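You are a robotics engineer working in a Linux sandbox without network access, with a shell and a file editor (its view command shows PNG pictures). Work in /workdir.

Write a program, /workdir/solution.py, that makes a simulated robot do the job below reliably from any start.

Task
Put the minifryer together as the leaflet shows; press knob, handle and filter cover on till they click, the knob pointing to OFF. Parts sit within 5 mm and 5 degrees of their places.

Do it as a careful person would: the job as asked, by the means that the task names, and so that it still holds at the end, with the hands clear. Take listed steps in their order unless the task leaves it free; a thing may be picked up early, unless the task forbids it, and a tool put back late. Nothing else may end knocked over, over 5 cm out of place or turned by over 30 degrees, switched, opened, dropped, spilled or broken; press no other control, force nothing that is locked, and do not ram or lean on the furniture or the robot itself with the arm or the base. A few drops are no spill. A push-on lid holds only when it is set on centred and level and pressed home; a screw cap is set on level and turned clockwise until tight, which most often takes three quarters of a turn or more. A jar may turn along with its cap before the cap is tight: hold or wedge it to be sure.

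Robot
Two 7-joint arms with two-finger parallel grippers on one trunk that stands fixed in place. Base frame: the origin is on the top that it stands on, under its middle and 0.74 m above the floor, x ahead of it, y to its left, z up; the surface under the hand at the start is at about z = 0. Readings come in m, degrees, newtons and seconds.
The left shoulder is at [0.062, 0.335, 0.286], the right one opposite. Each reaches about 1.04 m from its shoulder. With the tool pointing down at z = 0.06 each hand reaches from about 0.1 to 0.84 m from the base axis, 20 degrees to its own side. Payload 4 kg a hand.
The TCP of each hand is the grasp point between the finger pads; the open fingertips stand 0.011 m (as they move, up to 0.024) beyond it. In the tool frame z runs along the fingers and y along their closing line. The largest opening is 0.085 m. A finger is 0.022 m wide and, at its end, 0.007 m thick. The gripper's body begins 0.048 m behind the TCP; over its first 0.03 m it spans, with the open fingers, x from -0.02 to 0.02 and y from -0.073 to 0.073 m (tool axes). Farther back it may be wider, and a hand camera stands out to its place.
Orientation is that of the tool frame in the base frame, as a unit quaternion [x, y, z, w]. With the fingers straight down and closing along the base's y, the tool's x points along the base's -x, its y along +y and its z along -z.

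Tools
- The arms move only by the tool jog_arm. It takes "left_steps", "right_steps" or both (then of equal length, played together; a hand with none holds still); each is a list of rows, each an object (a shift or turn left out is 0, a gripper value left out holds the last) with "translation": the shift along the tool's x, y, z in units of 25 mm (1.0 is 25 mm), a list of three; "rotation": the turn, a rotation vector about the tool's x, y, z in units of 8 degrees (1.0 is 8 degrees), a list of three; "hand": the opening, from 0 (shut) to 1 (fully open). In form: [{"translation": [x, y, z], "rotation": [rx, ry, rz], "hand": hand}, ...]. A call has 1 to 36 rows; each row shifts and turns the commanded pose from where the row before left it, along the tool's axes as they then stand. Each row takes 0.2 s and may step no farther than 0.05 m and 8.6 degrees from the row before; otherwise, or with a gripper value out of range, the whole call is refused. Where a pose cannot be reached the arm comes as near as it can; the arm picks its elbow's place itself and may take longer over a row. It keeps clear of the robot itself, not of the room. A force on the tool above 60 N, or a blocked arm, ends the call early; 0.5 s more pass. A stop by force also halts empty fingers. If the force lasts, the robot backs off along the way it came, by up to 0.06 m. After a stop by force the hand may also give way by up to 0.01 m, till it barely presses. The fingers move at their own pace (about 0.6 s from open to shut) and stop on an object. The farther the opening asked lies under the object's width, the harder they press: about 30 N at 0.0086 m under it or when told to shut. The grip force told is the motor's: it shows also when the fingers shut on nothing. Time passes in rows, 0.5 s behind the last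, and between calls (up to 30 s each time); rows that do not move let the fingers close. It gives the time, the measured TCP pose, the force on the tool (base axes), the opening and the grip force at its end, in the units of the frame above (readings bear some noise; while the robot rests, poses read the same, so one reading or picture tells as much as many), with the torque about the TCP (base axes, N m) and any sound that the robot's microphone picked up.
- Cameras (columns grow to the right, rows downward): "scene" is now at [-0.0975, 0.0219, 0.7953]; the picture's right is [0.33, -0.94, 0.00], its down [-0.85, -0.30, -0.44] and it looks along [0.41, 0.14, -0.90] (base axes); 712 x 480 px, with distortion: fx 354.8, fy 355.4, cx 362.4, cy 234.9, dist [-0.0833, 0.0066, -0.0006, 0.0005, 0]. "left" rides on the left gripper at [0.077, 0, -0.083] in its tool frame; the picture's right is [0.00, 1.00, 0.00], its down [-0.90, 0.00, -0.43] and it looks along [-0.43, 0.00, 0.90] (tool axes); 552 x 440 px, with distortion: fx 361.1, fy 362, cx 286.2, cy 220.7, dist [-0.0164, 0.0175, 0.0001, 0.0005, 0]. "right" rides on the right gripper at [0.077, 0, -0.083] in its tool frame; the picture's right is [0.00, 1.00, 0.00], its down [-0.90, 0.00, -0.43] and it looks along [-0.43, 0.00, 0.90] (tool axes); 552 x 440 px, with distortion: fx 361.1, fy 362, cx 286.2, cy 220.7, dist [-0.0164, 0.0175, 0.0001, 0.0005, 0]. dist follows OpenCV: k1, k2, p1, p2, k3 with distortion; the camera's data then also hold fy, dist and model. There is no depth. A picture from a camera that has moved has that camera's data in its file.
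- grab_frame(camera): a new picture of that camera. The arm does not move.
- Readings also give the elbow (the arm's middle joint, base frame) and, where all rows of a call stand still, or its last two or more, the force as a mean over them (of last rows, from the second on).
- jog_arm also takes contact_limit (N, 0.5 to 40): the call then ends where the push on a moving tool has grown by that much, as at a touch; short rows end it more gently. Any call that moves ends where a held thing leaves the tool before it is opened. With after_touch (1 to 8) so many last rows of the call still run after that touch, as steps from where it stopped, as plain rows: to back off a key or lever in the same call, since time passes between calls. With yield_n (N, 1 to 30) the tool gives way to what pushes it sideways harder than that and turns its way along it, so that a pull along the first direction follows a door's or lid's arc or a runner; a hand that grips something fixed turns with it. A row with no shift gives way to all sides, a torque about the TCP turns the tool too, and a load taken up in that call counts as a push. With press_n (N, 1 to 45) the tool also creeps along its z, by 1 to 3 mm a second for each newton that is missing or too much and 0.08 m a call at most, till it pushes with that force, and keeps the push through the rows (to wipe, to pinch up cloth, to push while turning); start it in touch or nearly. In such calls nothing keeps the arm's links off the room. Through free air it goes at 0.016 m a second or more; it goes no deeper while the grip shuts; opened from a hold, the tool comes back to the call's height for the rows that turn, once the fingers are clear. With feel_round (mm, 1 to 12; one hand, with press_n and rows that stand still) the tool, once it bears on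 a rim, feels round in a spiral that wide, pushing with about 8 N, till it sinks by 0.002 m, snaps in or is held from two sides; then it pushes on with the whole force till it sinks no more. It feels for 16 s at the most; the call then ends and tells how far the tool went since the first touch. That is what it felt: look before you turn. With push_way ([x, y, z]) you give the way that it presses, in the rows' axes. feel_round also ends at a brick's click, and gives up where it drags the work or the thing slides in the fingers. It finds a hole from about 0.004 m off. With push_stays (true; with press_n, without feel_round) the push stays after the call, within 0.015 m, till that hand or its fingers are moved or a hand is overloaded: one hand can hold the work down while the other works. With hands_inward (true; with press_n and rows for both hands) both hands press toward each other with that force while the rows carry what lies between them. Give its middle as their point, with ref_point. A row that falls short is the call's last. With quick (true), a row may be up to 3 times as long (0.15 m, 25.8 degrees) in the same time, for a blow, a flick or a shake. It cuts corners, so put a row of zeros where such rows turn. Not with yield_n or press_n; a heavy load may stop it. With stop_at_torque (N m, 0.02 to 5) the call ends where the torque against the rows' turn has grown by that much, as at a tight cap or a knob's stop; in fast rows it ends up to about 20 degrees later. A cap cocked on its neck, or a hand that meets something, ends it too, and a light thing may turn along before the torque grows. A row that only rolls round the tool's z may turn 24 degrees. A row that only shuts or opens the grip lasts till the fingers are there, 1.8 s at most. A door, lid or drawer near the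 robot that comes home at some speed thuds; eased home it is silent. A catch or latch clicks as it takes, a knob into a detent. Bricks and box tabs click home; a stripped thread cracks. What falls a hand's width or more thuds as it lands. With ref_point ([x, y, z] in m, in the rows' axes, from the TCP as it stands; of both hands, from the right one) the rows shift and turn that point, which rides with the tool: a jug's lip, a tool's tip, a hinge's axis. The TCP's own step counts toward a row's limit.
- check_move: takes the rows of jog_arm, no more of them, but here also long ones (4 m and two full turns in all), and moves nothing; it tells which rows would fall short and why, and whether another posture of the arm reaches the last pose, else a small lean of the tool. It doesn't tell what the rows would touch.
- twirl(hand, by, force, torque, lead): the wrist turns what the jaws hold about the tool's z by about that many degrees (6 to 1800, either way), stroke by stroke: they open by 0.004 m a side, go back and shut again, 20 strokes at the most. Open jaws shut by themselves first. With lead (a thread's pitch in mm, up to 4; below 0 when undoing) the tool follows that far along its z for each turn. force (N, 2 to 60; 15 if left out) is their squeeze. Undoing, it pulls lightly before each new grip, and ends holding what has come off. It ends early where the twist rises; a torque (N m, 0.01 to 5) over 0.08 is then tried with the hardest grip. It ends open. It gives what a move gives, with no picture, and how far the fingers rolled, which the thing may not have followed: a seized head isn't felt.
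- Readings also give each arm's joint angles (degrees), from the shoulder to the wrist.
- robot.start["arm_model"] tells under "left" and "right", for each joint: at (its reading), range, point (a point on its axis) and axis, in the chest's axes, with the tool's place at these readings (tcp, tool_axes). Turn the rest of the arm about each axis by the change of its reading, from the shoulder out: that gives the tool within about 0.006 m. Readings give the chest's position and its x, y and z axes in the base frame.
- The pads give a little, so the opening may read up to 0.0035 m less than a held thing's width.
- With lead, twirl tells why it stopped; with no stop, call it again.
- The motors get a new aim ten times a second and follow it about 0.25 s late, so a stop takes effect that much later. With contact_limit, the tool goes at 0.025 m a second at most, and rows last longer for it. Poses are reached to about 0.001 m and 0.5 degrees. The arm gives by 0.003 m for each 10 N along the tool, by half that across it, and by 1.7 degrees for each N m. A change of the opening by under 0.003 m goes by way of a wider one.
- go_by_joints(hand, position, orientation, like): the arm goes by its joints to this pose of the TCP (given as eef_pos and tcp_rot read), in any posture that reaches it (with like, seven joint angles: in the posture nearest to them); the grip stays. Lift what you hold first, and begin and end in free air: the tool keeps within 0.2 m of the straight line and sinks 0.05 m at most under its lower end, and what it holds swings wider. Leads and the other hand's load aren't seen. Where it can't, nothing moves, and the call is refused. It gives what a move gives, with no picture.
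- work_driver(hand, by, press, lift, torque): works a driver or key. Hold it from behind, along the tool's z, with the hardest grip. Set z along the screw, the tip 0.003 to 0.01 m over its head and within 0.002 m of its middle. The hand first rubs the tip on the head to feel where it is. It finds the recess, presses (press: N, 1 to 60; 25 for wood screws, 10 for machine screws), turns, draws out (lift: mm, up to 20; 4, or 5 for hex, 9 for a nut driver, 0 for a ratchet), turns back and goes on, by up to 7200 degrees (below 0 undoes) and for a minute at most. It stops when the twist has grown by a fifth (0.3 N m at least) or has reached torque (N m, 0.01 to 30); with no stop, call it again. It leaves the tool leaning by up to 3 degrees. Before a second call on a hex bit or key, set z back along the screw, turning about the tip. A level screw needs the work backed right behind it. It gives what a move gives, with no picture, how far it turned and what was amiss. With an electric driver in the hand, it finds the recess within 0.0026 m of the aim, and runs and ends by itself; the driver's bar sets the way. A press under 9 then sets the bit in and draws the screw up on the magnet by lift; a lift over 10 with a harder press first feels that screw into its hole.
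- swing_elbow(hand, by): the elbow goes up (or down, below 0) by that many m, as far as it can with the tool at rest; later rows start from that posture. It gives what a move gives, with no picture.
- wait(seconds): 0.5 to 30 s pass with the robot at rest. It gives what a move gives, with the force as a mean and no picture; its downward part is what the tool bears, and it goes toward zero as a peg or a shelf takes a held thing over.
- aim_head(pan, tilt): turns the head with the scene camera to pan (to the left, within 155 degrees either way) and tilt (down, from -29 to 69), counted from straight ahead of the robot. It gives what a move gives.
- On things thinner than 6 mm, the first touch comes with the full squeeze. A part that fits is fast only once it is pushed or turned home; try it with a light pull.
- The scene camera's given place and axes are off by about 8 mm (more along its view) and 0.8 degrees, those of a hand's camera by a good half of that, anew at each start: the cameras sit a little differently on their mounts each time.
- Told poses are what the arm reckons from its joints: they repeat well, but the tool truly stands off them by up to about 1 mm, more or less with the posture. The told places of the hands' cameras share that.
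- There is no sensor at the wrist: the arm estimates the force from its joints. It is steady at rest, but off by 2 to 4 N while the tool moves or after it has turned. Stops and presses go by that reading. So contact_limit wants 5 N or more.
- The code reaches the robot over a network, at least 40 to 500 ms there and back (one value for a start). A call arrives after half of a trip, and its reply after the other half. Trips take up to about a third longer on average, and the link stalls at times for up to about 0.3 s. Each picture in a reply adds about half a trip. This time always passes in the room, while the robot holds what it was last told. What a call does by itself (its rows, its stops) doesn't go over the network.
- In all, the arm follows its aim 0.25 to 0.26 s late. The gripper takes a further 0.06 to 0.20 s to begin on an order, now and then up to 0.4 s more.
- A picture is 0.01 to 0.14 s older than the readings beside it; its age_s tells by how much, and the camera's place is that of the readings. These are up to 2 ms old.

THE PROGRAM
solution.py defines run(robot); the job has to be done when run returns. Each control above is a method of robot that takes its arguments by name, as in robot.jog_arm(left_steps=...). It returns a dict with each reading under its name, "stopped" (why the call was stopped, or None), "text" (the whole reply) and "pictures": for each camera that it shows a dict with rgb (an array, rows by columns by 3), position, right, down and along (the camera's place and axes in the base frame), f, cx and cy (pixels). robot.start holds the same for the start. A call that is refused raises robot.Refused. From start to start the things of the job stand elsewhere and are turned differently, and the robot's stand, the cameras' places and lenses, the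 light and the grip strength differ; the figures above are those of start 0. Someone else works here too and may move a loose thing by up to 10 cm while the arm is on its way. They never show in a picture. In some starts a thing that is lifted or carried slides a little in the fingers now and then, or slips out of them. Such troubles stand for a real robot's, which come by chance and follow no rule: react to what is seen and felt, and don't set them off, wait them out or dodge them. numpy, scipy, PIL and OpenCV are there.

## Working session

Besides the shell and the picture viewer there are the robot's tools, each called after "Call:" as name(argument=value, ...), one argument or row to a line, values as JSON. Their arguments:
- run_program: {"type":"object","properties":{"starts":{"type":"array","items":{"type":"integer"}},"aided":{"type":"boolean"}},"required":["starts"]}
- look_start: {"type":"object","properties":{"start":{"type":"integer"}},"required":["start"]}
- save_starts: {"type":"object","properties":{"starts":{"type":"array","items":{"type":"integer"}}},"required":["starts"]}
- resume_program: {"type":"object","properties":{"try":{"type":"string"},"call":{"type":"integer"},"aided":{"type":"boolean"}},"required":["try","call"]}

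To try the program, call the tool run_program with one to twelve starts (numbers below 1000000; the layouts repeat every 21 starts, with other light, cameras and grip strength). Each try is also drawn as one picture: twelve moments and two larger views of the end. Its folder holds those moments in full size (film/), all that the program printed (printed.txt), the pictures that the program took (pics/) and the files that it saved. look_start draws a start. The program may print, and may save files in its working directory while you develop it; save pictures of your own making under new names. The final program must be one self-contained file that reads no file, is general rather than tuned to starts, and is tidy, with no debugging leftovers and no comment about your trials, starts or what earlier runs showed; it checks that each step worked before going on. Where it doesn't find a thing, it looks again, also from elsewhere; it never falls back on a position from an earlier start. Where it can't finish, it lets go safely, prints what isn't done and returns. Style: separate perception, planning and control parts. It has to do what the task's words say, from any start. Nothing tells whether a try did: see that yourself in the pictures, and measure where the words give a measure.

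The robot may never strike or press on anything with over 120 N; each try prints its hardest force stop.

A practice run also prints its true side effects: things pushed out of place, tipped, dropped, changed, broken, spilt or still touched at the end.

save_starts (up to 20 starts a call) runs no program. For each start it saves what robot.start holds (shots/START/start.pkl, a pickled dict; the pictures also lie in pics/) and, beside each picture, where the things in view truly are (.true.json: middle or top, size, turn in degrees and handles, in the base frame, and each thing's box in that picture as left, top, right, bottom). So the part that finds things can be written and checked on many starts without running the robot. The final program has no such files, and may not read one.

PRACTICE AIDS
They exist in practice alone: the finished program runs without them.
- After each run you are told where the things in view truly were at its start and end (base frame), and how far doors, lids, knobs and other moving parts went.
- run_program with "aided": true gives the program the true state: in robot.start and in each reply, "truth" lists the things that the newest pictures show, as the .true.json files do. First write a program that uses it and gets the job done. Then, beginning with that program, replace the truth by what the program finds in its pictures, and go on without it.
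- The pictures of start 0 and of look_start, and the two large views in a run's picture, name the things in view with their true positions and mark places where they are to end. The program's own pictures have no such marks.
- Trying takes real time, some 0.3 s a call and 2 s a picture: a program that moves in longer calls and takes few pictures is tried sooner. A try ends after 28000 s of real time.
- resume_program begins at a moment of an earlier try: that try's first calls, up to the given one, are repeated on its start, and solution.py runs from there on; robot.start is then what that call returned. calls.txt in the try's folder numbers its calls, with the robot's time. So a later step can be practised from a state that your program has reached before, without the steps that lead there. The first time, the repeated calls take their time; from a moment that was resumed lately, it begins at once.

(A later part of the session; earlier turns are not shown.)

```bash
cd /workdir && for f in src/00* src/10* src/12*; do echo "=== $f"; cat $f; done
```

```text
=== src/00_geometry.py
"""Assembles the minifryer in the leaflet's order.

The file has five parts: geometry, models, perception, planning and control.
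Poses are 4 x 4 matrices in metres; the models are drawn in millimetres.
"""
import itertools
from dataclasses import dataclass, field

import cv2
import numpy as np
from scipy import fft
from scipy.optimize import least_squares
from scipy.spatial.transform import Rotation

# ======================================================================
# Geometry
# ======================================================================

MM = 0.001
X, Y, Z = np.eye(3)


def unit(v):
    return v / np.maximum(np.linalg.norm(v, axis=-1, keepdims=True), 1e-12)


def dot(a, b):
    return np.einsum("...i,...i->...", a, b)


def pose(rotation=np.eye(3), position=(0, 0, 0)):
    result = np.eye(4)
    result[:3, :3] = rotation
    result[:3, 3] = position
    return result


def shift(x=0.0, y=0.0, z=0.0):
    return pose(position=(x, y, z))


def turn(axis, degrees):
    return pose(Rotation.from_rotvec(np.radians(degrees) * np.asarray(axis, float)).as_matrix())


def inverse(frame):
    return pose(frame[:3, :3].T, -frame[:3, :3].T @ frame[:3, 3])


def apply(frame, points):
    return np.asarray(points) @ frame[:3, :3].T + frame[:3, 3]


def nudge(step):
    """The pose that shifts by step[:3] and turns by the rotation vector step[3:6]."""
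    return pose(Rotation.from_rotvec(step[3:6]).as_matrix(), step[:3])


def step_between(a, b):
    """The step for which a @ nudge(step) is b."""
    change = inverse(a) @ b
    return np.r_[change[:3, 3], Rotation.from_matrix(change[:3, :3]).as_rotvec()]


def gap(a, b):
    """The distance (m) and the angle (degrees) between two poses."""
    step = step_between(a, b)
    return np.linalg.norm(step[:3]), np.degrees(np.linalg.norm(step[3:]))


def yaw_of(frame):
    return np.degrees(np.arctan2(frame[1, 0] - frame[0, 1], frame[0, 0] + frame[1, 1]))


def tilt_of(frame):
    return np.degrees(np.arccos(np.clip(frame[2, 2], -1, 1)))


def wrap(degrees):
    return (degrees + 180) % 360 - 180


def level(frame):
    return shift(*frame[:3, 3]) @ turn(Z, yaw_of(frame))


def box_corners(boxes):
    """The eight corners of each box; a box is a pair of lowest and highest corner."""
    picks = np.array(list(itertools.product((0, 1), repeat=3)))
    return np.asarray(boxes)[:, picks, np.arange(3)]


def box_distance(points, boxes):
    """The signed distance from each point to the nearest of the boxes."""
    outside = np.maximum(boxes[:, 0] - points[:, None], points[:, None] - boxes[:, 1])
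    distance = np.linalg.norm(np.maximum(outside, 0), axis=2) + np.minimum(outside.max(axis=2), 0)
    return distance.min(axis=1)


def rays_blocked(eye, points, boxes):
    """For each point and box, whether the box lies between the eye and the point."""
    rays = points - eye
    scale = 1 / np.where(np.abs(rays) < 1e-9, 1e-9, rays)[:, None]
    low, high = (boxes[:, 0] - eye) * scale, (boxes[:, 1] - eye) * scale
    enter, leave = np.minimum(low, high).max(axis=2), np.maximum(low, high).min(axis=2)
    reach = 1 - 0.8 * MM / np.linalg.norm(rays, axis=1, keepdims=True)
    return (enter < leave) & (enter < reach) & (leave > 0)


=== src/10_shape.py
# ======================================================================
# Models
# ======================================================================

ANY, DARK, LIGHT, RED, PALE = range(5)  # how the inside of an edge differs from its outside
OUTLINE, CREASE, PAINT, WIRE = range(4)  # why an edge shows


def rounded_rectangle(xs, ys, corner, spacing):
    """Points along a rounded rectangle at z = 0, and their outward normals."""
    centres = np.array([[xs[1] - corner, ys[1] - corner, 0], [xs[0] + corner, ys[1] - corner, 0],
                        [xs[0] + corner, ys[0] + corner, 0], [xs[1] - corner, ys[0] + corner, 0]])
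    points, normals = [], []
    for side in range(4):
        a, b = centres[side], centres[(side + 1) % 4]
        count = round(corner * np.pi / 2 / spacing)
        places = [(a, side + (i + 0.5) / count) for i in range(count)]
        count = round(np.linalg.norm(b - a) / spacing)
        places += [(a + (b - a) * (i + 0.5) / count, side + 1) for i in range(count)]
        for centre, quarters in places:
            normals.append(np.cos(quarters * np.pi / 2) * X + np.sin(quarters * np.pi / 2) * Y)
            points.append(centre + corner * normals[-1])
    return np.array(points), np.array(normals)


class Shape:
    """A rigid thing: samples of the edges that show in pictures, and boxes that fill it.

    An edge is a strip of a cylinder (of radius 0 if it is sharp) between two faces.
    """

    def __init__(self, spacing):
        self.spacing = spacing
        self.edges = {}
        self.boxes = np.zeros((0, 2, 3))
        self.opaque = np.zeros(0, bool)

    def box(self, xs, ys, zs, opaque=True):
        self.boxes = np.concatenate([self.boxes, [np.sort([xs, ys, zs]).T * MM]])
        self.opaque = np.append(self.opaque, opaque)
        return len(self.boxes) - 1

    def add(self, points, tangent, face_a, face_b, radius, kind, look, owner=-1):
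        count = len(points)
        vectors = dict(point=points * MM, tangent=tangent, face_a=face_a, face_b=face_b)
        scalars = dict(radius=radius * MM, kind=kind, look=look, owner=owner)
        new = {key: np.broadcast_to(value, (count, 3)) for key, value in vectors.items()}
        new.update({key: np.full(count, value) for key, value in scalars.items()})
        self.edges = {key: np.concatenate([self.edges.get(key, value[:0]), value]) for key, value in new.items()}

    def line(self, a, b, face_a, face_b, radius, kind, look, owner=-1):
        a, b = np.array(a, float), np.array(b, float)
        count = max(1, round(np.linalg.norm(b - a) / self.spacing))
        points = a + np.outer((np.arange(count) + 0.5) / count, b - a)
        self.add(points, unit(b - a), face_a, face_b, radius, kind, look, owner)

    def ring(self, xs, ys, z, corner, kind, look, radius=0, up=1, out=1, owner=-1):
        """A level edge round a rounded rectangle; out = -1 makes it the rim of a hole."""
        points, normals = rounded_rectangle(xs, ys, corner, self.spacing)
        points = points - out * radius * normals + (z - up * radius) * Z
        self.add(points, np.cross(Z, normals), up * Z, out * normals, radius, kind, look, owner)

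    def block(self, xs, ys, zs, look, radius=0, corner=0, kind=OUTLINE, solid=True, ends=(-1, 1)):
        """An upright prism with its edges rounded by radius and its corners by corner."""
        corner = max(corner, radius)
        inset = 0.3 * corner * np.array([1, -1])
        owner = self.box(xs + inset, ys + inset, zs) if solid else -1
        for up in ends:
            self.ring(xs, ys, zs[max(up, 0)], corner, kind, look, radius, up, owner=owner)
        for sx, sy in itertools.product((-1, 1), repeat=2):
            x, y = xs[max(sx, 0)] - sx * corner, ys[max(sy, 0)] - sy * corner
            self.line((x, y, zs[0] + radius), (x, y, zs[1] - radius), sx * X, sy * Y, corner, OUTLINE, look, owner)

    def walls(self, xs, ys, zs, thickness, opaque=True):
        for end, inward in ((0, thickness), (1, -thickness)):
            self.box((xs[end], xs[end] + inward), ys, zs, opaque)
            self.box(xs, (ys[end], ys[end] + inward), zs, opaque)

    def tub(self, half_x, half_y, zs, corner, thickness):
        """Walls round the origin, with a post in each rounded corner."""
        for side in (-1, 1):
            self.box((side * half_x, side * (half_x - thickness)), span(half_y - 0.75 * corner), zs)
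            self.box(span(half_x - 0.75 * corner), (side * half_y, side * (half_y - thickness)), zs)
            for end in (-1, 1):
                post = 0.3 * corner + np.array([0, 0.7 * thickness])
                self.box(side * (half_x - post), end * (half_y - post), zs)

    def spot(self, x, y, z, radius, look):
        self.ring(span(radius, x), span(radius, y), z, radius, PAINT, look)

    def loop(self, xs, ys, z, stroke):
        """A white oval of the lettering."""
        corner = 0.49 * min(np.ptp(xs), np.ptp(ys))
        self.ring(xs, ys, z, corner, PAINT, LIGHT)
        self.ring(xs - span(stroke), ys - span(stroke), z, corner - stroke, PAINT, DARK)

    def wire(self, corners, radius, bend):
        """A bent rod, whose bends take up the length bend on each side of a corner."""
        corners = np.array(corners, float)
        for a, b in zip(corners, corners[1:]):
            along = unit(b - a) * bend
            owner = self.box(*np.c_[np.minimum(a, b) - radius, np.maximum(a, b) + radius], opaque=False)
            self.line(a + along, b - along, Z, Z, radius, WIRE, ANY, owner)
            self.line(b - along, a + along, Z, Z, radius, WIRE, ANY, owner)

    def hoop(self, xs, ys, z, corner, radius):
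        points, normals = rounded_rectangle(xs, ys, corner, self.spacing)
        for side in (-1, 1):
            self.add(points + z * Z, side * np.cross(Z, normals), Z, Z, radius, WIRE, ANY)

    @property
    def bounds(self):
        return np.array([self.boxes[:, 0].min(axis=0), self.boxes[:, 1].max(axis=0)])

    def contours(self, eye):
        """Each edge sample as seen from eye: its point, outward direction, look and whether it shows."""
        edges = self.edges
        kind, face_a, face_b = edges["kind"], edges["face_a"], edges["face_b"]
        sight = unit(eye - edges["point"])
        facing_a, facing_b = dot(face_a, sight), dot(face_b, sight)
        outward = unit(np.cross(edges["tangent"], sight))
        away = np.where((kind == PAINT)[:, None], face_b, face_a + face_b)
        outward[(kind != WIRE) & (dot(outward, away) < 0)] *= -1
        outline = (kind <= CREASE) & (facing_a * facing_b < 0)
        crease = (kind == CREASE) & (np.minimum(facing_a, facing_b) > 0.2)
        shows = outline | crease | (kind == WIRE) | ((kind == PAINT) & (facing_a > 0.2))
        shows &= np.abs(dot(edges["tangent"], sight)) < 0.95
        bulge = np.where(crease[:, None], unit(away), outward)
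        points = edges["point"] + edges["radius"][:, None] * bulge
        return points, outward, np.where(crease, ANY, edges["look"]), shows


def span(half, centre=0):
    return np.array([centre - half, centre + half])


=== src/12_gripper.py
CAMERA_MOUNT = pose(np.array([[0, -0.9026, -0.4305], [1, 0, 0], [0, -0.4305, 0.9026]]), (0.077, 0, -0.083))
FULL_OPENING = 0.085


def fingertip(opening):
    """How far the fingertips stand beyond the TCP at this opening."""
    return np.sqrt(0.0575 ** 2 - (opening / 2 - 0.0057) ** 2) - 0.033


def gripper_boxes(opening):
    """Boxes that hold the hand, in the tool frame. The first two are the finger pads."""
    half, tip = opening / 2 / MM, fingertip(opening) / MM
    knuckle = 62 + half / 7
    finger = [(span(11), (half, half + 7), (tip - 38, tip)),
              (span(8), (half + 7, half + 13), (tip - 38, tip - 5)),
              (span(19), (half + 3, half + 20), (tip - 54, tip - 37)),
              (span(14), (half + 18, half + 31), (tip - 56, tip - 43))]
    for share in (0.25, 0.5, 0.75, 1):
        outer = half + 31 + share * (knuckle - half - 31)
        inner = (half + 3) * (1 - share)
        finger.append((span(19), (inner, max(outer + 3, half + 26)), (tip - 62 - 36 * share, tip - 46 - 34 * share)))
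    hand = Shape(1)
    for xs, ys, zs in finger:
        for side in (-1, 1):
            hand.box(xs, side * np.array(ys), zs)
    hand.box(span(20), span(30), (-100, -48))
    hand.box(span(38), span(38), (-160, -95))
    hand.box((-56, -30), span(18), (-122, -82))
    hand.box((66, 102), span(13), (-114, -79))
    hand.box((38, 70), span(5), (-126, -100))
    hand.box((38, 82), span(46), (-175, -138))
    return hand.boxes
```

```bash
cd /workdir && for f in src/11* ; do echo "=== $f"; cat $f; done; echo; diff src/11_parts.py dev/parts_nominal.py | head -150
```

```text
=== src/11_parts.py
# Every part stands on z = 0 of its own frame. In the finished fryer all frames are
# parallel, with +y toward the control head and -x toward its OFF mark.

def housing_shape():
    shape = Shape(5)
    shape.hoop(span(81.3), span(86.2), 117.2, 13.0, 1.6)
    shape.block(span(83), span(88), (8, 116), ANY, corner=9.3, solid=False, ends=())
    shape.tub(82, 87, (8, 117), 14, 2)
    shape.block(span(85.7), span(89.8), (0, 13.9), DARK, radius=3, corner=6.0)
    shape.block(span(19.9), (-127.6, -88), (97.0, 123.5), DARK, radius=4.3)
    socket = span(34.4), (87, 136.1), (8.0, 99.7)
    shape.block(*socket, DARK, solid=False)
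    shape.ring(span(30.9), (91.1, 134.1), socket[2][1], 0, CREASE, LIGHT, out=-1)
    shape.walls(*socket, 3)
    return shape


def pan_shape():
    shape = Shape(5)
    flange = span(83.8), span(88.8), (98.7, 99.5)
    shape.block(*flange, DARK, corner=21.9, solid=False)
    shape.ring(span(72.8), span(77.8), flange[2][1], 11.1, CREASE, ANY, out=-1)
    shape.block(span(73.2), span(80.3), (0, 96), DARK, radius=4.4, corner=16.3, solid=False, ends=(-1,))
    shape.tub(83, 88, (98, 99), 22, 9)
    shape.tub(74, 79, (1, 98), 13, 1)
    shape.box(span(69), span(74), (1, 3))
    return shape


def head_shape():
    shape = Shape(4)
    waist, top = 70.8, 145.6
    shape.block(span(49.4), span(22.6), (waist, top), DARK, radius=4.7)
    shape.block(span(29.0), span(17.8, -0.6), (0, waist), DARK, radius=1.9, ends=(-1,))
    riser, back, arm, floor = 20.0, -45.9, 98.4, 5.2
    wide, narrow, tip = 53.9, 19.9, -172.2
    half = [(riser, -20, arm), (riser, back, arm), (riser, back, floor), (wide, -63.9, floor),
            (wide, tip, floor), (narrow, tip, floor), (narrow, -85.7, floor)]
    shape.wire(half + [(-x, y, z) for x, y, z in reversed(half)], 2.3, 8)
    shape.spacing = 2
    shaft = 2.8
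    shape.block(span(shaft), span(shaft), (top, 154.0), ANY, corner=shaft, ends=(1,))
    shape.spot(40.5, -11.2, top + 0.6, 2.8, RED)
    shape.spacing, ink = 1.2, top + 0.5
    shape.loop((-35.7, -29.9), (-3.0, 3.3), ink, 1.4)
    for x in (-29.0, -24.0):
        shape.ring((x, x + 1.4), (-2.7, 3.1), ink, 0, PAINT, LIGHT)
        for y, out in ((3.2, Y), (1.9, -Y), (0.4, Y), (-0.8, -Y)):
            shape.line((x + 2, y, ink), (x + 5, y, ink), Z, out, 0, PAINT, LIGHT)
    shape.ring((20.6, 22.8), (-3.5, 3.6), ink, 0, PAINT, LIGHT)
    shape.loop((24.6, 29.6), (-1.3, 3.8), ink, 1.7)
    shape.loop((30.4, 35.3), (-3.5, 3.8), ink, 1.7)
    shape.loop((19.1, 23.0), (12.1, 17.2), ink, 1.4)
    return shape


def knob_shape():
    shape = Shape(2)
    disc, waist, top = 15.9, 10.6, 22.5
    shape.block(span(disc), span(disc), (0, waist), RED, radius=1.6, corner=disc)
    shape.block(span(14.9), span(5.9), (waist, top), RED, radius=2.5, ends=(1,))
    shape.ring((-13.5, -1.7), span(1.3), top + -0.3, 0, PAINT, PALE)
    return shape


def basket_shape():
    shape = Shape(4)
    shape.hoop(span(62.9), span(63.1), 60.2, 10.8, 0.9)
    shape.walls(span(64), span(64), (0, 60), 4, opaque=False)
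    shape.box(span(60), span(60), (0, 2), opaque=False)
    shape.spacing = 2
    strap, root, tip, under, deck = span(10.7), -62.9, -121.7, 88.9, 90.9
    shape.block(strap, (root - 2.0, root), (64, under), ANY, ends=())
    shape.block(strap, (tip, root), (under, deck), ANY)
    shape.block(span(6.9), span(5.1, -108.1), (deck, 103.2), ANY, radius=2.1, ends=(1,))
    return shape


def handle_shape():
    shape = Shape(3)
    top = 17.7
    shape.block(span(12.6), (-84.5, 11.6), (0, top), DARK, radius=2.7)
    shape.spacing = 2
    shape.spot(0, 0, top + 0.7, 7.1, RED)
    return shape


def lid_shape():
    shape = Shape(5)
    deck = 25.8
    shape.block(span(83.2), span(88.1), (6.6, deck), ANY, kind=CREASE)
    shape.spacing = 3
    shape.block(span(39.7), span(7.8, -8.0), (deck, 52.1), DARK, radius=4.2, ends=(1,))
    shape.ring(span(49.9), (-75.7, -30.0), deck + 0.8, 0, PAINT, DARK)
    vent, wide, deep, wall, mouth, top = 52.0, 32.8, 22.9, 2.7, 12.0, 35.3
    for sx in (-1, 1):
        owner = shape.box((sx * wide, sx * (wide - wall)), span(deep, vent), (deck, top))
        for z, up in ((deck, -Z), (top, Z)):
            for x, y, out in ((wide, deep, sx * X), (wide - wall, deep - wall, -sx * X)):
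                shape.line((sx * x, vent - y, z), (sx * x, vent + y, z), up, out, 0, OUTLINE, DARK, owner)
        for sy in (-1, 1):
            owner = shape.box((sx * mouth, sx * wide), (vent + sy * deep, vent + sy * (deep - wall)), (deck, top))
            for z, up in ((deck, -Z), (top, Z)):
                for x, y, out in ((wide, deep, sy * Y), (wide - wall, deep - wall, -sy * Y)):
                    ends = (sx * mouth, vent + sy * y, z), (sx * x, vent + sy * y, z)
                    shape.line(*ends, up, out, 0, OUTLINE, DARK, owner)
    for slot in range(-5, 6, 2):
        shape.ring(span(2.3, slot * 4.2), span(14.1, vent), deck + 0.4, 2, PAINT, DARK)
    return shape


def filter_shape():
    shape = Shape(2)
    shape.block(span(28.3), span(18.2), (0, 8.4), ANY, kind=CREASE)
    return shape


def cover_shape():
    shape = Shape(3)
    top = 12.7
    shape.block(span(36.0), span(26.0), (11, top), ANY, kind=CREASE, ends=(1,))
    shape.block(span(36.1), span(26.1), (0, 11), ANY, corner=3.3, ends=(-1,))
    for slot in range(-5, 6, 2):
        shape.ring(span(2.5, slot * 4.2), span(14.4), top + 0.7, 2, PAINT, DARK)
    return shape



6,7c6,7
<     shape.hoop(span(81.3), span(86.2), 117.2, 13.0, 1.6)
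<     shape.block(span(83), span(88), (8, 116), ANY, corner=9.3, solid=False, ends=())
---
>     shape.hoop(span(81.0), span(86.0), 118.0, 15.0, 2.0)
>     shape.block(span(83), span(88), (8, 116), ANY, corner=14.0, solid=False, ends=())
9,11c9,11
<     shape.block(span(85.7), span(89.8), (0, 13.9), DARK, radius=3, corner=6.0)
<     shape.block(span(19.9), (-127.6, -88), (97.0, 123.5), DARK, radius=4.3)
<     socket = span(34.4), (87, 136.1), (8.0, 99.7)
---
>     shape.block(span(86.0), span(91.0), (0, 8.0), DARK, radius=3, corner=5.0)
>     shape.block(span(20.0), (-128.0, -88), (97.0, 124.0), DARK, radius=4.0)
>     socket = span(34.6), (87, 136.4), (20.0, 99.0)
13c13
<     shape.ring(span(30.9), (91.1, 134.1), socket[2][1], 0, CREASE, LIGHT, out=-1)
---
>     shape.ring(span(31.0), (92.5, 132.5), socket[2][1], 0, CREASE, LIGHT, out=-1)
20,23c20,23
<     flange = span(83.8), span(88.8), (98.7, 99.5)
<     shape.block(*flange, DARK, corner=21.9, solid=False)
<     shape.ring(span(72.8), span(77.8), flange[2][1], 11.1, CREASE, ANY, out=-1)
<     shape.block(span(73.2), span(80.3), (0, 96), DARK, radius=4.4, corner=16.3, solid=False, ends=(-1,))
---
>     flange = span(84.0), span(89.0), (98.0, 100.0)
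>     shape.block(*flange, DARK, corner=22.0, solid=False)
>     shape.ring(span(73.0), span(78.0), flange[2][1], 11.0, CREASE, ANY, out=-1)
>     shape.block(span(75.0), span(80.0), (0, 96), DARK, radius=2.0, corner=13.0, solid=False, ends=(-1,))
32,39c32,39
<     waist, top = 70.8, 145.6
<     shape.block(span(49.4), span(22.6), (waist, top), DARK, radius=4.7)
<     shape.block(span(29.0), span(17.8, -0.6), (0, waist), DARK, radius=1.9, ends=(-1,))
<     riser, back, arm, floor = 20.0, -45.9, 98.4, 5.2
<     wide, narrow, tip = 53.9, 19.9, -172.2
<     half = [(riser, -20, arm), (riser, back, arm), (riser, back, floor), (wide, -63.9, floor),
<             (wide, tip, floor), (narrow, tip, floor), (narrow, -85.7, floor)]
<     shape.wire(half + [(-x, y, z) for x, y, z in reversed(half)], 2.3, 8)
---
>     waist, top = 72.0, 146.0
>     shape.block(span(50.0), span(23.0), (waist, top), DARK, radius=5.0)
>     shape.block(span(29.0), span(18.0, 0.0), (0, waist), DARK, radius=2.0, ends=(-1,))
>     riser, back, arm, floor = 20.0, -45.5, 98.5, 3.0
>     wide, narrow, tip = 54.5, 19.6, -173.0
>     half = [(riser, -20, arm), (riser, back, arm), (riser, back, floor), (wide, -65.0, floor),
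>             (wide, tip, floor), (narrow, tip, floor), (narrow, -86.0, floor)]
>     shape.wire(half + [(-x, y, z) for x, y, z in reversed(half)], 3.0, 8)
41c41
<     shaft = 2.8
---
>     shaft = 3.0
43,48c43,48
<     shape.spot(40.5, -11.2, top + 0.6, 2.8, RED)
<     shape.spacing, ink = 1.2, top + 0.5
<     shape.loop((-35.7, -29.9), (-3.0, 3.3), ink, 1.4)
<     for x in (-29.0, -24.0):
<         shape.ring((x, x + 1.4), (-2.7, 3.1), ink, 0, PAINT, LIGHT)
<         for y, out in ((3.2, Y), (1.9, -Y), (0.4, Y), (-0.8, -Y)):
---
>     shape.spot(40.2, -11.2, top + 0.5, 3.0, RED)
>     shape.spacing, ink = 1.2, top + 0.3
>     shape.loop((-36.0, -29.8), (-3.0, 3.4), ink, 1.3)
>     for x in (-29.2, -24.2):
>         shape.ring((x, x + 1.3), (-3.0, 3.2), ink, 0, PAINT, LIGHT)
>         for y, out in ((3.2, Y), (2.2, -Y), (0.4, Y), (-0.6, -Y)):
50,53c50,53
<     shape.ring((20.6, 22.8), (-3.5, 3.6), ink, 0, PAINT, LIGHT)
<     shape.loop((24.6, 29.6), (-1.3, 3.8), ink, 1.7)
<     shape.loop((30.4, 35.3), (-3.5, 3.8), ink, 1.7)
<     shape.loop((19.1, 23.0), (12.1, 17.2), ink, 1.4)
---
>     shape.ring((21.0, 22.6), (-3.7, 3.5), ink, 0, PAINT, LIGHT)
>     shape.loop((24.5, 29.6), (-1.3, 3.7), ink, 1.3)
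>     shape.loop((30.2, 35.3), (-3.8, 3.7), ink, 1.4)
>     shape.loop((19.2, 23.0), (12.0, 17.4), ink, 1.0)
59,62c59,62
<     disc, waist, top = 15.9, 10.6, 22.5
<     shape.block(span(disc), span(disc), (0, waist), RED, radius=1.6, corner=disc)
<     shape.block(span(14.9), span(5.9), (waist, top), RED, radius=2.5, ends=(1,))
<     shape.ring((-13.5, -1.7), span(1.3), top + -0.3, 0, PAINT, PALE)
---
>     disc, waist, top = 16.0, 10.0, 22.0
>     shape.block(span(disc), span(disc), (0, waist), RED, radius=1.0, corner=disc)
>     shape.block(span(15.0), span(6.0), (waist, top), RED, radius=1.5, ends=(1,))
>     shape.ring((-14.0, -2.0), span(1.2), top + 0.1, 0, PAINT, PALE)
68c68
<     shape.hoop(span(62.9), span(63.1), 60.2, 10.8, 0.9)
---
>     shape.hoop(span(63.5), span(63.5), 60.0, 11.5, 1.5)
72c72
<     strap, root, tip, under, deck = span(10.7), -62.9, -121.7, 88.9, 90.9
---
>     strap, root, tip, under, deck = span(11.0), -62.8, -122.0, 89.0, 91.0
75c75
<     shape.block(span(6.9), span(5.1, -108.1), (deck, 103.2), ANY, radius=2.1, ends=(1,))
---
>     shape.block(span(7.0), span(5.0, -108.2), (deck, 103.0), ANY, radius=1.5, ends=(1,))
81,82c81,82
<     top = 17.7
<     shape.block(span(12.6), (-84.5, 11.6), (0, top), DARK, radius=2.7)
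---
>     top = 17.5
>     shape.block(span(13.0), (-85.0, 12.0), (0, top), DARK, radius=2.0)
84c84
<     shape.spot(0, 0, top + 0.7, 7.1, RED)
---
>     shape.spot(0, 0, top + 0.5, 7.5, RED)
90,91c90,91
<     deck = 25.8
<     shape.block(span(83.2), span(88.1), (6.6, deck), ANY, kind=CREASE)
---
>     deck = 26.0
>     shape.block(span(84.0), span(89.0), (7.0, deck), ANY, kind=CREASE)
93,95c93,95
<     shape.block(span(39.7), span(7.8, -8.0), (deck, 52.1), DARK, radius=4.2, ends=(1,))
<     shape.ring(span(49.9), (-75.7, -30.0), deck + 0.8, 0, PAINT, DARK)
<     vent, wide, deep, wall, mouth, top = 52.0, 32.8, 22.9, 2.7, 12.0, 35.3
---
>     shape.block(span(40.0), span(8.0, -8.0), (deck, 52.0), DARK, radius=3.0, ends=(1,))
>     shape.ring(span(50.0), (-76.0, -30.0), deck + 0.5, 0, PAINT, DARK)
>     vent, wide, deep, wall, mouth, top = 52.0, 33.0, 23.0, 3.0, 12.0, 35.0
108c108
<         shape.ring(span(2.3, slot * 4.2), span(14.1, vent), deck + 0.4, 2, PAINT, DARK)
---
>         shape.ring(span(2.4, slot * 4.2), span(14.4, vent), deck + 0.2, 2, PAINT, DARK)
114c114
<     shape.block(span(28.3), span(18.2), (0, 8.4), ANY, kind=CREASE)
---
>     shape.block(span(28.5), span(18.5), (0, 9.0), ANY, kind=CREASE)
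120c120
<     top = 12.7
---
>     top = 13.0
122c122
<     shape.block(span(36.1), span(26.1), (0, 11), ANY, corner=3.3, ends=(-1,))
---
>     shape.block(span(36.0), span(26.0), (0, 11), ANY, corner=3.0, ends=(-1,))
124c124
<         shape.ring(span(2.5, slot * 4.2), span(14.4), top + 0.7, 2, PAINT, DARK)
---
>         shape.ring(span(2.4, slot * 4.2), span(14.4), top + 0.2, 2, PAINT, DARK)
```

```bash
cd /workdir && for f in src/20* src/21* dev/lib.py; do echo "=== $f"; cat $f; done
```

```text
=== src/20_view.py
# ======================================================================
# Perception
# ======================================================================

# Rows: brightness, redness and blueness from red, green and blue.
CHANNELS = np.float32([[0.3, 0.5, 0.2], [0.8, -0.6, -0.2], [-0.4, -0.2, 0.6]])


class View:
    """A picture with its camera's pose, its lens and its gradients."""

    def __init__(self, picture, hand=None, opening=FULL_OPENING):
        self.rgb = np.ascontiguousarray(picture["rgb"], np.uint8)
        self.hand, self.opening = hand, opening
        self.focal = np.array([picture["f"], picture.get("fy", picture["f"])])
        self.centre = np.array([picture["cx"], picture["cy"]])
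        self.distortion = np.array(picture.get("dist", np.zeros(5)), float)
        axes = np.array([picture["right"], picture["down"], picture["along"]]).T
        self.told = pose(Rotation.from_matrix(axes).as_matrix(), picture["position"])
        self.tool = self.told @ inverse(CAMERA_MOUNT)
        self.colours = cv2.GaussianBlur(self.rgb.astype(np.float32) @ CHANNELS.T, (0, 0), 0.7)
        self.slopes = [cv2.Scharr(self.colours, -1, *order, scale=1 / 32) for order in ((1, 0), (0, 1))]
        self.grain = max(0.25, float(np.median(np.abs(self.slopes[0][..., 0]))))
        self.correct(np.eye(4))

    def correct(self, mount_error):
        """Takes the camera's true seat into account and masks out the hand's own fingers."""
        self.pose = self.told @ mount_error
        self.free = np.full(self.rgb.shape[:2], 255, np.uint8)
        if self.hand:
            for corners in box_corners(gripper_boxes(self.opening)[:-5]):
                pixels, depth = self.project(apply(self.tool, corners))
                if depth.min() > 0.005:
                    cv2.fillConvexPoly(self.free, cv2.convexHull(np.round(pixels).astype(np.int32)), 0)
        self.free = cv2.erode(self.free, np.ones((7, 7), np.uint8), borderValue=0)

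    def project(self, points):
        """The pixels and depths of points given in the base frame."""
        local = (points - self.pose[:3, 3]) @ self.pose[:3, :3]
        flat = local[..., :2] / np.maximum(local[..., 2:], 1e-3)
        x, y = flat[..., 0], flat[..., 1]
        k1, k2, p1, p2, _ = self.distortion
        r2 = np.minimum(x * x + y * y, 2.0)
        radial = 1 + k1 * r2 + k2 * r2 * r2
        near = r2 < 2.0
        bent = np.stack([x * radial + near * (2 * p1 * x * y + p2 * (r2 + 2 * x * x)),
                         y * radial + near * (2 * p2 * x * y + p1 * (r2 + 2 * y * y))], axis=-1)
        return bent * self.focal + self.centre, local[..., 2]

    def rays(self, pixels):
        """The directions of pixels in the camera's frame."""
        lens = np.array([[self.focal[0], 0, self.centre[0]], [0, self.focal[1], self.centre[1]], [0, 0, 1]])
        flat = cv2.undistortPoints(np.array(pixels, float).reshape(-1, 1, 2), lens, self.distortion)[:, 0]
        return np.c_[flat, np.ones(len(flat))]

    def sees(self, points):
        pixels, depth = self.project(points)
        return (sample(self.free, pixels) == 255) & (depth > 0.02)


def sample(image, pixels):
    """The image's values at an array of pixels; zero outside it."""
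    grid = np.clip(pixels, -9, 30000).astype(np.float32)
    if grid.size == 0:
        return np.zeros(pixels.shape[:-1] + image.shape[2:], image.dtype)
    values = cv2.remap(image, grid if grid.ndim == 3 else grid[None], None, cv2.INTER_LINEAR)
    return values.reshape(pixels.shape[:-1] + image.shape[2:])


class Trace:
    """The edges that a shape at a given pose should show in one view.

    others lists the (shape, pose) pairs that may hide it.
    """

    def __init__(self, view, shape, frame, others=()):
        self.view = view
        eye = apply(inverse(frame), view.pose[:3, 3])
        points, outward, look, shows = shape.contours(eye)
        index = np.flatnonzero(shows)
        hidden = rays_blocked(eye, points[index], shape.boxes) & shape.opaque
        hidden &= shape.edges["owner"][index, None] != np.arange(len(shape.boxes))
        index = index[~hidden.any(axis=1)]
        self.unhidden = len(index)
        index = index[view.sees(apply(frame, points[index]))]
        for other, place in others:
            into = inverse(place) @ frame
            ends = apply(into, eye), apply(into, points[index])
            if rays_blocked(*ends, other.bounds[None]).any():
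                index = index[~rays_blocked(*ends, other.boxes[other.opaque]).any(axis=1)]
        self.index, self.points, self.look = index, points[index], look[index]
        kind = shape.edges["kind"][index]
        self.glossy = np.where((kind == OUTLINE) & (self.look == DARK), 0.4, 0.0)  # black may outshine its ground
        self.weight = np.where(kind == WIRE, 0.25, 1.0)  # highlights blur a wire's edges
        self.pixels = view.project(apply(frame, self.points))[0]
        moved = view.project(apply(frame, self.points[:, None] + 1e-5 * np.eye(3)))[0]
        flow = (moved - self.pixels[:, None]) / 1e-5
        along = np.einsum("nij,ni->nj", flow, shape.edges["tangent"][index])
        self.normals = unit(along[:, ::-1] * (1, -1))
        self.normals[dot(np.einsum("nij,ni->nj", flow, outward[index]), self.normals) < 0] *= -1
        push = np.einsum("nij,nj->ni", flow, self.normals)
        self.jacobian = np.c_[push, np.cross(self.points, push)]

    def search(self, reach, keep=4):
        """The offsets (pixels) and qualities (0 to 1) of the best matching edges across each sample."""
        offsets = np.arange(-reach - 1, reach + 2, 1.0)
        pixels = self.pixels[:, None] + offsets[:, None] * self.normals[:, None]
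        slope_x, slope_y = (sample(slope, pixels) for slope in self.view.slopes)
        nx, ny = self.normals.T[:, :, None, None]
        across, along = slope_x * nx + slope_y * ny, slope_y * nx - slope_x * ny
        look = self.look[:, None]
        strength = np.choose(look, [np.linalg.norm(across, axis=2), across[..., 0], -across[..., 0],
                                    -across[..., 1], across[..., 1]])
        strength = np.maximum(strength, -self.glossy[:, None] * strength)
        skew = np.choose(look, [np.linalg.norm(along, axis=2)] + 2 * [along[..., 0]] + 2 * [along[..., 1]])
        before, peak, after = strength[:, :-2], strength[:, 1:-1], strength[:, 2:]
        valid = (peak > before) & (peak >= after) & (peak > 2.5 * self.view.grain)
        valid &= (np.abs(skew[:, 1:-1]) < 0.6 * peak) & (sample(self.view.free, pixels[:, 1:-1]) == 255)
        place = offsets[1:-1] + 0.5 * (before - after) / np.minimum(before - 2 * peak + after, -1e-6)
        peak = np.where(valid, peak, 0)
        floor = 2 * self.view.grain + 0.01 * sample(self.view.colours, pixels[:, 1:-1])[..., 0]
        quality = peak ** 2 / (peak ** 2 + floor ** 2) * np.sqrt(peak / (peak.max(axis=1, keepdims=True) + 1e-6))
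        best = np.argsort(-quality, axis=1)[:, :keep]
        return np.take_along_axis(place, best, axis=1), np.take_along_axis(quality, best, axis=1)


def match(places, qualities, expected, blur):
    """For each sample, the likeliest edge offset near the expected one, and the trust in it."""
    weights = qualities * np.exp(-0.5 * ((places - expected[:, None]) / blur) ** 2)
    total = weights.sum(axis=1)
    return dot(weights, places) / (total + 1e-9), total / (total + 0.15)


=== src/21_fit.py
@dataclass
class Fit:
    frame: np.ndarray
    score: float  # the share of the expected edges that were found
    count: int  # how many edge samples were in sight


WIDE = ((16, 6.0), (10, 3.0), (5, 1.5), (3, 0.9), (3, 0.7))  # search reach and tolerance, in pixels
CLOSE = WIDE[1:]
FINE = WIDE[2:]


def freedom(across, height, tilt, yaw):
    """How far a pose may be expected to be off, from millimetres and degrees."""
    return np.r_[np.array([across, across, height]) * MM, np.radians([tilt, tilt, yaw])]


def judge(shape, frame, views, others=()):
    found = []
    for view in views:
        trace = Trace(view, shape, frame, others)
        if len(trace.index):
            places, qualities = trace.search(3)
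            found.extend((qualities * np.exp(-0.5 * places ** 2)).max(axis=1))
    return Fit(frame, float(np.sum(found)) / (len(found) + 5), len(found))


def fit_edges(shape, guess, views, spread, others=(), schedule=CLOSE):
    """Moves a shape from the guess till its edges lie on those of the views."""
    frame = guess
    for reach, blur in schedule:
        traces = [trace for trace in (Trace(view, shape, frame, others) for view in views) if len(trace.index)]
        if not traces:
            break
        jacobian = np.concatenate([trace.jacobian for trace in traces])
        places, qualities = (np.concatenate(found) for found in zip(*(trace.search(reach) for trace in traces)))
        away, step = step_between(guess, frame), np.zeros(6)
        for tolerance in blur * np.linspace(1.3, 0.9, 6):
            offsets, trust = match(places, qualities, jacobian @ step, tolerance)
            weighted = jacobian.T * trust * np.concatenate([t.weight for t in traces]) / max(blur, 1.0) ** 2
            step = np.linalg.solve(weighted @ jacobian + np.diag(spread ** -2), weighted @ offsets - away / spread ** 2)
        frame = frame @ nudge(step)
    return judge(shape, frame, views, others)


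=== dev/lib.py
import glob,pickle,sys,os,re,time
def source(maxn='99'):
    return ''.join(open(f).read() for f in sorted(glob.glob('/workdir/src/*.py')) if os.path.basename(f)[:2]<=maxn)
for _f in sorted(glob.glob('/workdir/src/*.py')): exec(compile(open(_f).read(),_f,'exec'))
np.set_printoptions(suppress=True,linewidth=200)
def loadv(pat):
    out={}
    for f in sorted(glob.glob(pat)):
        d=pickle.load(open(f,'rb')); v=View(d,d['hand'] if d['hand']!='scene' else None,d['width'] or 0); v.name=f.split('/')[-1][:-4]; v.d={k:x for k,x in d.items() if k!='rgb'}; out[v.name]=v
    return out
def draw(view,traces,scale=2,crop=True,gam=0.7,size=None,label=''):
    im=(255*(view.rgb[:,:,::-1]/255)**gam).astype('u1')
    px=np.concatenate([t.pixels for t in traces]) if traces else np.zeros((0,2))
    lo=np.array([0,0]);hi=np.array(im.shape[1::-1])
    if crop and len(px): lo=np.maximum(px.min(0)-15,0).astype(int);hi=np.minimum(px.max(0)+15,hi).astype(int)
    if size: scale=size/max(hi-lo)
    im=cv2.resize(im[lo[1]:hi[1],lo[0]:hi[0]],None,fx=scale,fy=scale,interpolation=cv2.INTER_CUBIC)
    for t in traces:
        if not len(t.index): continue
        o,w=match(*t.search(3),np.zeros(len(t.index)),0.8)
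        for p,k in zip(t.pixels,w):
            cv2.circle(im,tuple(np.round(((p-lo+.5)*scale-.5)*8).astype(int).tolist()),8,(0,255,0) if k>.5 else (255,0,255),-1,cv2.LINE_AA,3)
    if view.hand: im=im[::-1,::-1].copy()
    cv2.putText(im,label or getattr(view,'name',''),(2,11),0,.4,(0,255,255))
    return im
def sheet(f,ims,cols):
    rr=[]
    for k in range(0,len(ims),cols):
        r=ims[k:k+cols];H=max(i.shape[0] for i in r); rr.append(np.hstack([cv2.copyMakeBorder(i,0,H-i.shape[0],0,2,0) for i in r]))
    W=max(i.shape[1] for i in rr); cv2.imwrite(f,np.vstack([cv2.copyMakeBorder(i,0,2,0,W-i.shape[1],0) for i in rr]))
def ortho(view,T,ax,c,u,v,s=3,gam=0.6,g=10):
    U,W=np.meshgrid(np.arange(u[0],u[1],1/s),np.arange(v[1],v[0],-1/s))
    P=np.zeros(U.shape+(3,)); a,b=[i for i in range(3) if i!=ax]; P[...,a]=U;P[...,b]=W;P[...,ax]=c
    im=cv2.remap((255*(view.rgb[:,:,::-1]/255)**gam).astype('u1'),view.project(apply(T,P*MM))[0].astype('f4'),None,cv2.INTER_CUBIC)
    ov=im.copy()
    for k in range(-300,300,g):
        cv2.line(ov,(int((k-u[0])*s),0),(int((k-u[0])*s),9999),(0,255,0),1); cv2.line(ov,(0,int((v[1]-k)*s)),(9999,int((v[1]-k)*s)),(0,255,0),1)
    im=cv2.addWeighted(im,.75,ov,.25,0)
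    for k in range(-300,300,2*g):
        cv2.putText(im,str(k),(int((k-u[0])*s)+1,10),0,.35,(0,0,255)); cv2.putText(im,str(k),(0,int((v[1]-k)*s)-1),0,.35,(0,0,255))
    return im
def zoom(view,p,half,s,gam=.7):
    c=view.project(np.array(p))[0]; M=np.array([[-s,0,s*(c[0]+half)],[0,-s,s*(c[1]+half)]])
    return cv2.warpAffine((255*(view.rgb[:,:,::-1]/255)**gam).astype('u1'),M,(int(2*half*s),)*2,flags=cv2.INTER_CUBIC)
```

```bash
cd /workdir && for f in dev/base0.py dev/exp1.py solution.py dev/mont.py dev/ba.py; do echo "=== $f"; cat $f; done
```

```text
=== dev/base0.py
import numpy as np, cv2, pickle, os, time
from scipy.spatial.transform import Rotation as Rot
def Rz(d): return Rot.from_euler('z',d,degrees=True).as_matrix()
def Ry(d): return Rot.from_euler('y',d,degrees=True).as_matrix()
def Rx(d): return Rot.from_euler('x',d,degrees=True).as_matrix()
DOWN=np.diag([-1.,1,-1])
CAMP=np.array([0.077,0,-0.083]); CAMA=np.array([-0.4315,0,0.9021])
class Bot:
    def __init__(s,robot):
        s.r=robot; s.last=robot.start
    def pose(s,h):
        return np.array(s.last[h+'_eef_pos']),Rot.from_quat(s.last[h+'_tcp_rot']).as_matrix()
    def rows(s,p0,R0,p1,R1,step=0.04,ang=8.0,hand=None):
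        rv=Rot.from_matrix(R0.T@R1).as_rotvec()
        n=max(1,int(np.ceil(np.linalg.norm(p1-p0)/step)),int(np.ceil(np.degrees(np.linalg.norm(rv))/ang)))
        rows=[];R=R0
        for i in range(n):
            r={'translation':list(map(float,R.T@(p1-p0)/n/0.025)),'rotation':list(map(float,np.degrees(rv)/n/8))}
            if hand is not None: r['hand']=hand
            rows.append(r); R=R@Rot.from_rotvec(rv/n).as_matrix()
        return rows
    def move(s,h,p1,R1=None,step=0.04,hand=None,**kw):
        p0,R0=s.pose(h); p1=np.array(p1,float)
        if R1 is None: R1=R0
        rows=s.rows(p0,R0,p1,R1,step,hand=hand)
        for i in range(0,len(rows),36):
            s.last=s.r.jog_arm(**{h+'_steps':rows[i:i+36]},**kw)
            if s.last['stopped']: print('STOP',s.last['stopped']); break
        p,R=s.pose(h)
        if np.linalg.norm(p-p1)>0.003: print(h,'move',p1.round(4),'err',(1000*(p-p1)).round(1))
        return s.last
    def view(s,h,target,dist,R):
        cam=np.array(target)-R@CAMA*dist
        s.move(h,cam-R@CAMP,R)
        return s.r.grab_frame(camera=h)
    def snap(s,h,tag):
        r=s.r.grab_frame(camera=h)
        d=dict(r['pictures'][h]); d['tool']=s.pose(h) if h!='scene' else None; d['truth']=r.get('truth'); d['hand']=h; d['width']=s.last.get(h+'_width')
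        d['q']=s.last.get(h+'_joint angles')
        os.makedirs('v',exist_ok=True)
        pickle.dump(d,open(f'v/{tag}.pkl','wb')); cv2.imwrite(f'v/{tag}.png',d['rgb'][:,:,::-1])
        return d
    def hview(s,h,target,dist,R,tag):
        p=np.array(target)-R@CAMA*dist-R@CAMP
        p0,R0=s.pose(h)
        if p0[2]<0.3: s.move(h,[p0[0],p0[1],0.33])
        try:
            s.last=s.r.go_by_joints(hand=h,position=[p[0],p[1],max(p[2],0.33)],orientation=list(Rot.from_matrix(R).as_quat()))
        except s.r.Refused as e:
            print('refused',tag,e); return
        s.move(h,p,R)
        s.last=s.r.wait(seconds=0.5)
        return s.snap(h,tag)
    def grip(s,h,v):
        s.last=s.r.jog_arm(**{h+'_steps':[{'hand':v},{},{}]})
        print('grip',v,s.last[h+'_width'],s.last[h+'_finger_force'],s.last[h+'_wrist_force'],s.last[h+'_torque'])
    def gj(s,h,p,R,like=None):
        try:
            kw={'like':like} if like else {}
            s.last=s.r.go_by_joints(hand=h,position=list(map(float,p)),orientation=list(Rot.from_matrix(R).as_quat()),**kw); return True
        except s.r.Refused as e:
            print('refused',e)
=== dev/exp1.py
import sys; sys.path.insert(0,'/workdir/dev')
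from lib import *
from base0 import Bot,DOWN,Rz,Ry,Rx
mounts=pickle.load(open('/workdir/dev/mounts7.pkl','rb'))
NAMES={'housing':('minifryer housing',-4.5,62),'pan':('oil pan',0,50),'head':('control head',76.5,77),'basket':('small fry basket',28.5,52),'lid':('minifryer lid',0,26),'filter':('grease filter',0,4.5),'knob':('heat knob',0,11),'handle':('basket handle',36.5,9),'cover':('filter cover',0,6.5)}
SH={k:globals()[k+'_shape']() for k in NAMES}
D=pose(DOWN)
class Exp(Bot):
    def __init__(s,r):
        super().__init__(r); s.T={}; s.n=0; s.truth(r.start.get('truth'))
    def truth(s,tr):
        for t in tr or []:
            for k,(n,y,z) in NAMES.items():
                if t['name']==n: s.T[k]=shift(*t['centre'])@turn(Z,t['yaw'])@shift(0,y*MM,-z*MM); s.T[k,'tilt']=t['tilt']
    def look(s,h,tag):
        s.last=s.r.wait(seconds=0.5); s.n+=1
        d=s.snap(h,f'{s.n:02d}_{tag}'); s.truth(d['truth']); v=View(d,h,d['width']); v.correct(nudge(mounts[h])); return v
    def tool(s,h): p,R=s.pose(h); return pose(R,p)
    def mv(s,h,T,**k): return s.move(h,T[:3,3],T[:3,:3],**k)
    def up(s,T,z): T=T.copy();T[2,3]=z;return T
    def fit(s,k,T,v,sp,oth=()):
        f=fit_edges(SH[k],T,[v],sp,oth); d=step_between(T,f.frame); print('fit',k,round(f.score,2),f.count,(d[:3]*1e3).round(1),np.degrees(d[3:]).round(1)); return f.frame
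    def say(s,h): print('   ',{k:v for k,v in s.last.items() if k.startswith(h+'_') and 'joint' not in k and 'elbow' not in k and 'rot' not in k or not k.startswith(('left','right','chest','head','text','truth','pict'))})
    def pick(s,h,k,G,w):
        P=s.T[k]@G
        s.gj(h,s.up(P,0.33)[:3,3],P[:3,:3]); s.grip(h,w); s.mv(h,shift(z=0.07)@P); v=s.look(h,k+'_pre'); T=s.fit(k,s.T[k],v,freedom(1,.1,.1,1)); P=T@G
        s.mv(h,P,step=0.01); s.grip(h,0); v=s.look(h,k+'_grip'); T=s.fit(k,T,v,freedom(1,.5,1,1)); I=inverse(s.tool(h))@T
        s.mv(h,shift(z=0.04)@P,step=0.01); v=s.look(h,k+'_lift'); T=s.fit(k,s.tool(h)@I,v,freedom(2,2,5,2)); s.say(h); print('tilt',s.T[k,'tilt'])
        I=inverse(s.tool(h))@T; s.mv(h,s.up(P,0.33),step=0.025); return I
    def carry(s,h,P):
        s.gj(h,s.up(P,0.33)[:3,3],P[:3,:3])
    def rel(s,k,to='housing'):
        d=step_between(s.T[to],s.T[k]); print('REL',k,to,(d[:3]*1e3).round(1),np.degrees(d[5]).round(1),s.T[k,'tilt'])
    def place(s,h,k,I,goal,w,hover,press=0):
        s.carry(h,goal@inverse(I)); s.mv(h,shift(z=hover)@goal@inverse(I),step=0.02); v=s.look(h,k+'_hover')
        I=inverse(s.tool(h))@s.fit(k,s.tool(h)@I,v,freedom(2,2,5,2)); s.mv(h,shift(z=hover)@goal@inverse(I))
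        s.mv(h,shift(z=-0.006)@goal@inverse(I),step=0.005,contact_limit=8); s.say(h); s.look(h,k+'_touch'); s.rel(k)
        print('depth',(s.tool(h)@I)[2,3]-goal[2,3])
        if press:
            s.last=s.r.jog_arm(**{h+'_steps':[{}]*8},press_n=press); s.say(h); s.look(h,k+'_press'); s.rel(k); print('depth',(s.tool(h)@I)[2,3]-goal[2,3])
        s.grip(h,w); s.say(h); s.mv(h,shift(z=0.07)@s.tool(h),step=0.01); v=s.look(h,k+'_done'); s.rel(k)
        T=s.fit(k,s.T[k],v,freedom(1,.5,.3,1)); s.mv(h,s.up(s.tool(h),0.34)); s.look(h,k+'_far'); return T
def grasp(x,y,ztip,w,yaw): return shift(x*MM,y*MM,ztip*MM+fingertip(w*MM))@turn(Z,yaw)@D
=== solution.py
import sys; sys.path.insert(0,'/workdir/dev')
from exp1 import *
def run(robot):
    b=Exp(robot); H=b.T['housing']
    b.move('right',[0.35,-0.45,0.4])
    h='left'
    def G(a): return shift(.0785,0,.099)@turn(Y,a)@shift(z=fingertip(.011)-0.028)@turn(Z,90)@D
    I=b.pick('left','pan',G(16),0.5)
    print(step_between(inverse(G(16)),I))
    goal=H@shift(z=.021)@turn(Z,180)
    b.carry(h,goal@G(16)); b.mv(h,shift(z=0.11)@goal@G(16)); b.look(h,'hover'); b.rel('pan')
    b.mv(h,shift(z=0.035)@goal@G(16),step=0.005,contact_limit=8); b.look(h,'in'); b.rel('pan'); b.say(h)
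    b.mv(h,shift(z=0.035)@goal@shift(.002)@G(0),step=0.001); b.look(h,'in'); b.rel('pan'); b.say(h)
    b.mv(h,shift(z=-0.004)@goal@shift(.002)@G(0),step=0.004,contact_limit=8); b.look(h,'in'); b.rel('pan'); b.say(h)
    b.grip(h,0.35); b.mv(h,shift(z=0.2)@b.tool(h)); b.look(h,'in'); b.rel('pan'); print(step_between(H,b.T['housing']))
    b.move('left',[0.35,0.5,0.4])
    I=b.pick('right','head',grasp(0,0,115,46,0),0.9)
    T=b.place('right','head',I,b.T['housing']@shift(0,.112,.027),0.8,0.11)
=== dev/mont.py
import sys,cv2,numpy as np
# mont.py out cols scale rot files...
out,cols,scale,rot=sys.argv[1],int(sys.argv[2]),float(sys.argv[3]),int(sys.argv[4])
ims=[]
for f in sys.argv[5:]:
    i=cv2.imread(f)
    if rot: i=i[::-1,::-1].copy()
    i=cv2.resize(i,None,fx=scale,fy=scale,interpolation=cv2.INTER_CUBIC if scale>1 else cv2.INTER_AREA)
    cv2.putText(i,f.split('/')[-1][:-4],(3,13),0,0.45,(0,255,255),1)
    ims.append(i)
H=max(i.shape[0] for i in ims);W=max(i.shape[1] for i in ims)
ims=[cv2.copyMakeBorder(i,0,H-i.shape[0],0,W-i.shape[1],0) for i in ims]
while len(ims)%cols: ims.append(ims[0]*0)
cv2.imwrite(out,np.vstack([np.hstack(ims[i:i+cols]) for i in range(0,len(ims),cols)]))
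=== dev/ba.py
import numpy as np, cv2, pickle, glob, sys
from scipy.spatial.transform import Rotation as Rot
from scipy.optimize import least_squares
def load(pat):
    out={}
    for f in sorted(glob.glob(pat)):
        d=pickle.load(open(f,'rb')); d['name']=f.split('/')[-1][:-4]
        d['K']=np.array([[d['f'],0,d['cx']],[0,d['fy'],d['cy']],[0,0,1]])
        R=np.array([d['right'],d['down'],d['along']]).T; u,_,v=np.linalg.svd(R); d['R']=u@v
        out[d['name']]=d
    return out
def calib(views,intr=False,verbose=True):
    sift=cv2.SIFT_create(contrastThreshold=0.015,enable_precise_upscale=True)
    for d in views:
        if 'kp' in d: continue
        g=cv2.cvtColor(d['rgb'],cv2.COLOR_RGB2GRAY)
        k,de=sift.detectAndCompute(g,None); d['kp']=np.array([x.pt for x in k]); d['de']=de; d['sz']=np.array([x.size for x in k])
        d['n']=np.c_[cv2.undistortPoints(d['kp'][:,None],d['K'],d['dist'])[:,0],np.ones(len(k))]
    I=[];J=[];A=[];B=[]
    bf=cv2.BFMatcher()
    for i,a in enumerate(views):
        for j,b in enumerate(views[:i]):
            for m in bf.knnMatch(a['de'],b['de'],k=2):
                if m[0].distance<0.75*m[1].distance and a['sz'][m[0].queryIdx]<12 and b['sz'][m[0].trainIdx]<12 and np.linalg.norm(a['kp'][m[0].queryIdx]-b['kp'][m[0].trainIdx])>3:
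                    I.append(i);J.append(j);A.append(a['n'][m[0].queryIdx]);B.append(b['n'][m[0].trainIdx])
    I,J,A,B=map(np.array,(I,J,A,B))
    Rs=np.array([d['R'] for d in views]);Ps=np.array([d['position'] for d in views])
    def res(x,full=False):
        R=Rs@Rot.from_rotvec(x[3:6]).as_matrix(); P=Ps+Rs@x[:3]
        s=np.array([1+x[6],1+x[6],1]); o=np.array([x[7],x[8],0])
        a=np.einsum('nij,nj->ni',R[I],A*s+o);b=np.einsum('nij,nj->ni',R[J],B*s+o)
        n=np.cross(a,b);nn=np.linalg.norm(n,axis=1);t=P[J]-P[I]
        da=np.einsum('ni,ni->n',np.cross(t,b),n)/nn**2;db=np.einsum('ni,ni->n',np.cross(t,a),n)/nn**2
        e=np.einsum('ni,ni->n',t,n)/nn/np.hypot(da,db)*360
        return (e,da,db) if full else e
    x=np.zeros(9); e,da,db=res(x,True); ok=(abs(e)<25)&(da>0.1)&(db>0.1)&(da<1.2)&(db<1.2)
    I,J,A,B=I[ok],J[ok],A[ok],B[ok]
    pr=np.array([.01]*3+[.02]*3+[.01 if intr else 1e-6]*3)
    for sc in (5,2,0.7,0.3):
        r=least_squares(lambda x:np.r_[res(x),0.3*x/pr],x,loss='cauchy',f_scale=sc,x_scale=pr);x=r.x
    e=res(x); sd=np.sqrt(np.diag(np.linalg.pinv(r.jac.T@r.jac,rcond=1e-15)))*0.3
    if verbose: print(len(e),'inl',(abs(e)<1).sum(),'med',np.median(abs(e)).round(2),'t',(x[:3]*1e3).round(2),'r',np.degrees(x[3:6]).round(3),'k',(x[6:]*360).round(2),'sd',(sd[:3]*1e3).round(2),np.degrees(sd[3:6]).round(3),(sd[6:]*360).round(2))
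    return x
if __name__=='__main__':
    V=load(sys.argv[1]+'/v/*.pkl'); out={}
    for h in ('left','right'):
        vs=[d for d in V.values() if d['hand']==h]
        if not vs: continue
        for d in vs[:3]:
            p,R=d['tool']; print(R.T@(d['position']-p),np.degrees(Rot.from_matrix(R.T@d['R']).as_rotvec()))
        out[h]=calib(vs); calib(vs,True); calib(vs[:len(vs)//2]); calib(vs[len(vs)//2:])
    pickle.dump(out,open(sys.argv[1]+'/cal.pkl','wb'))
```

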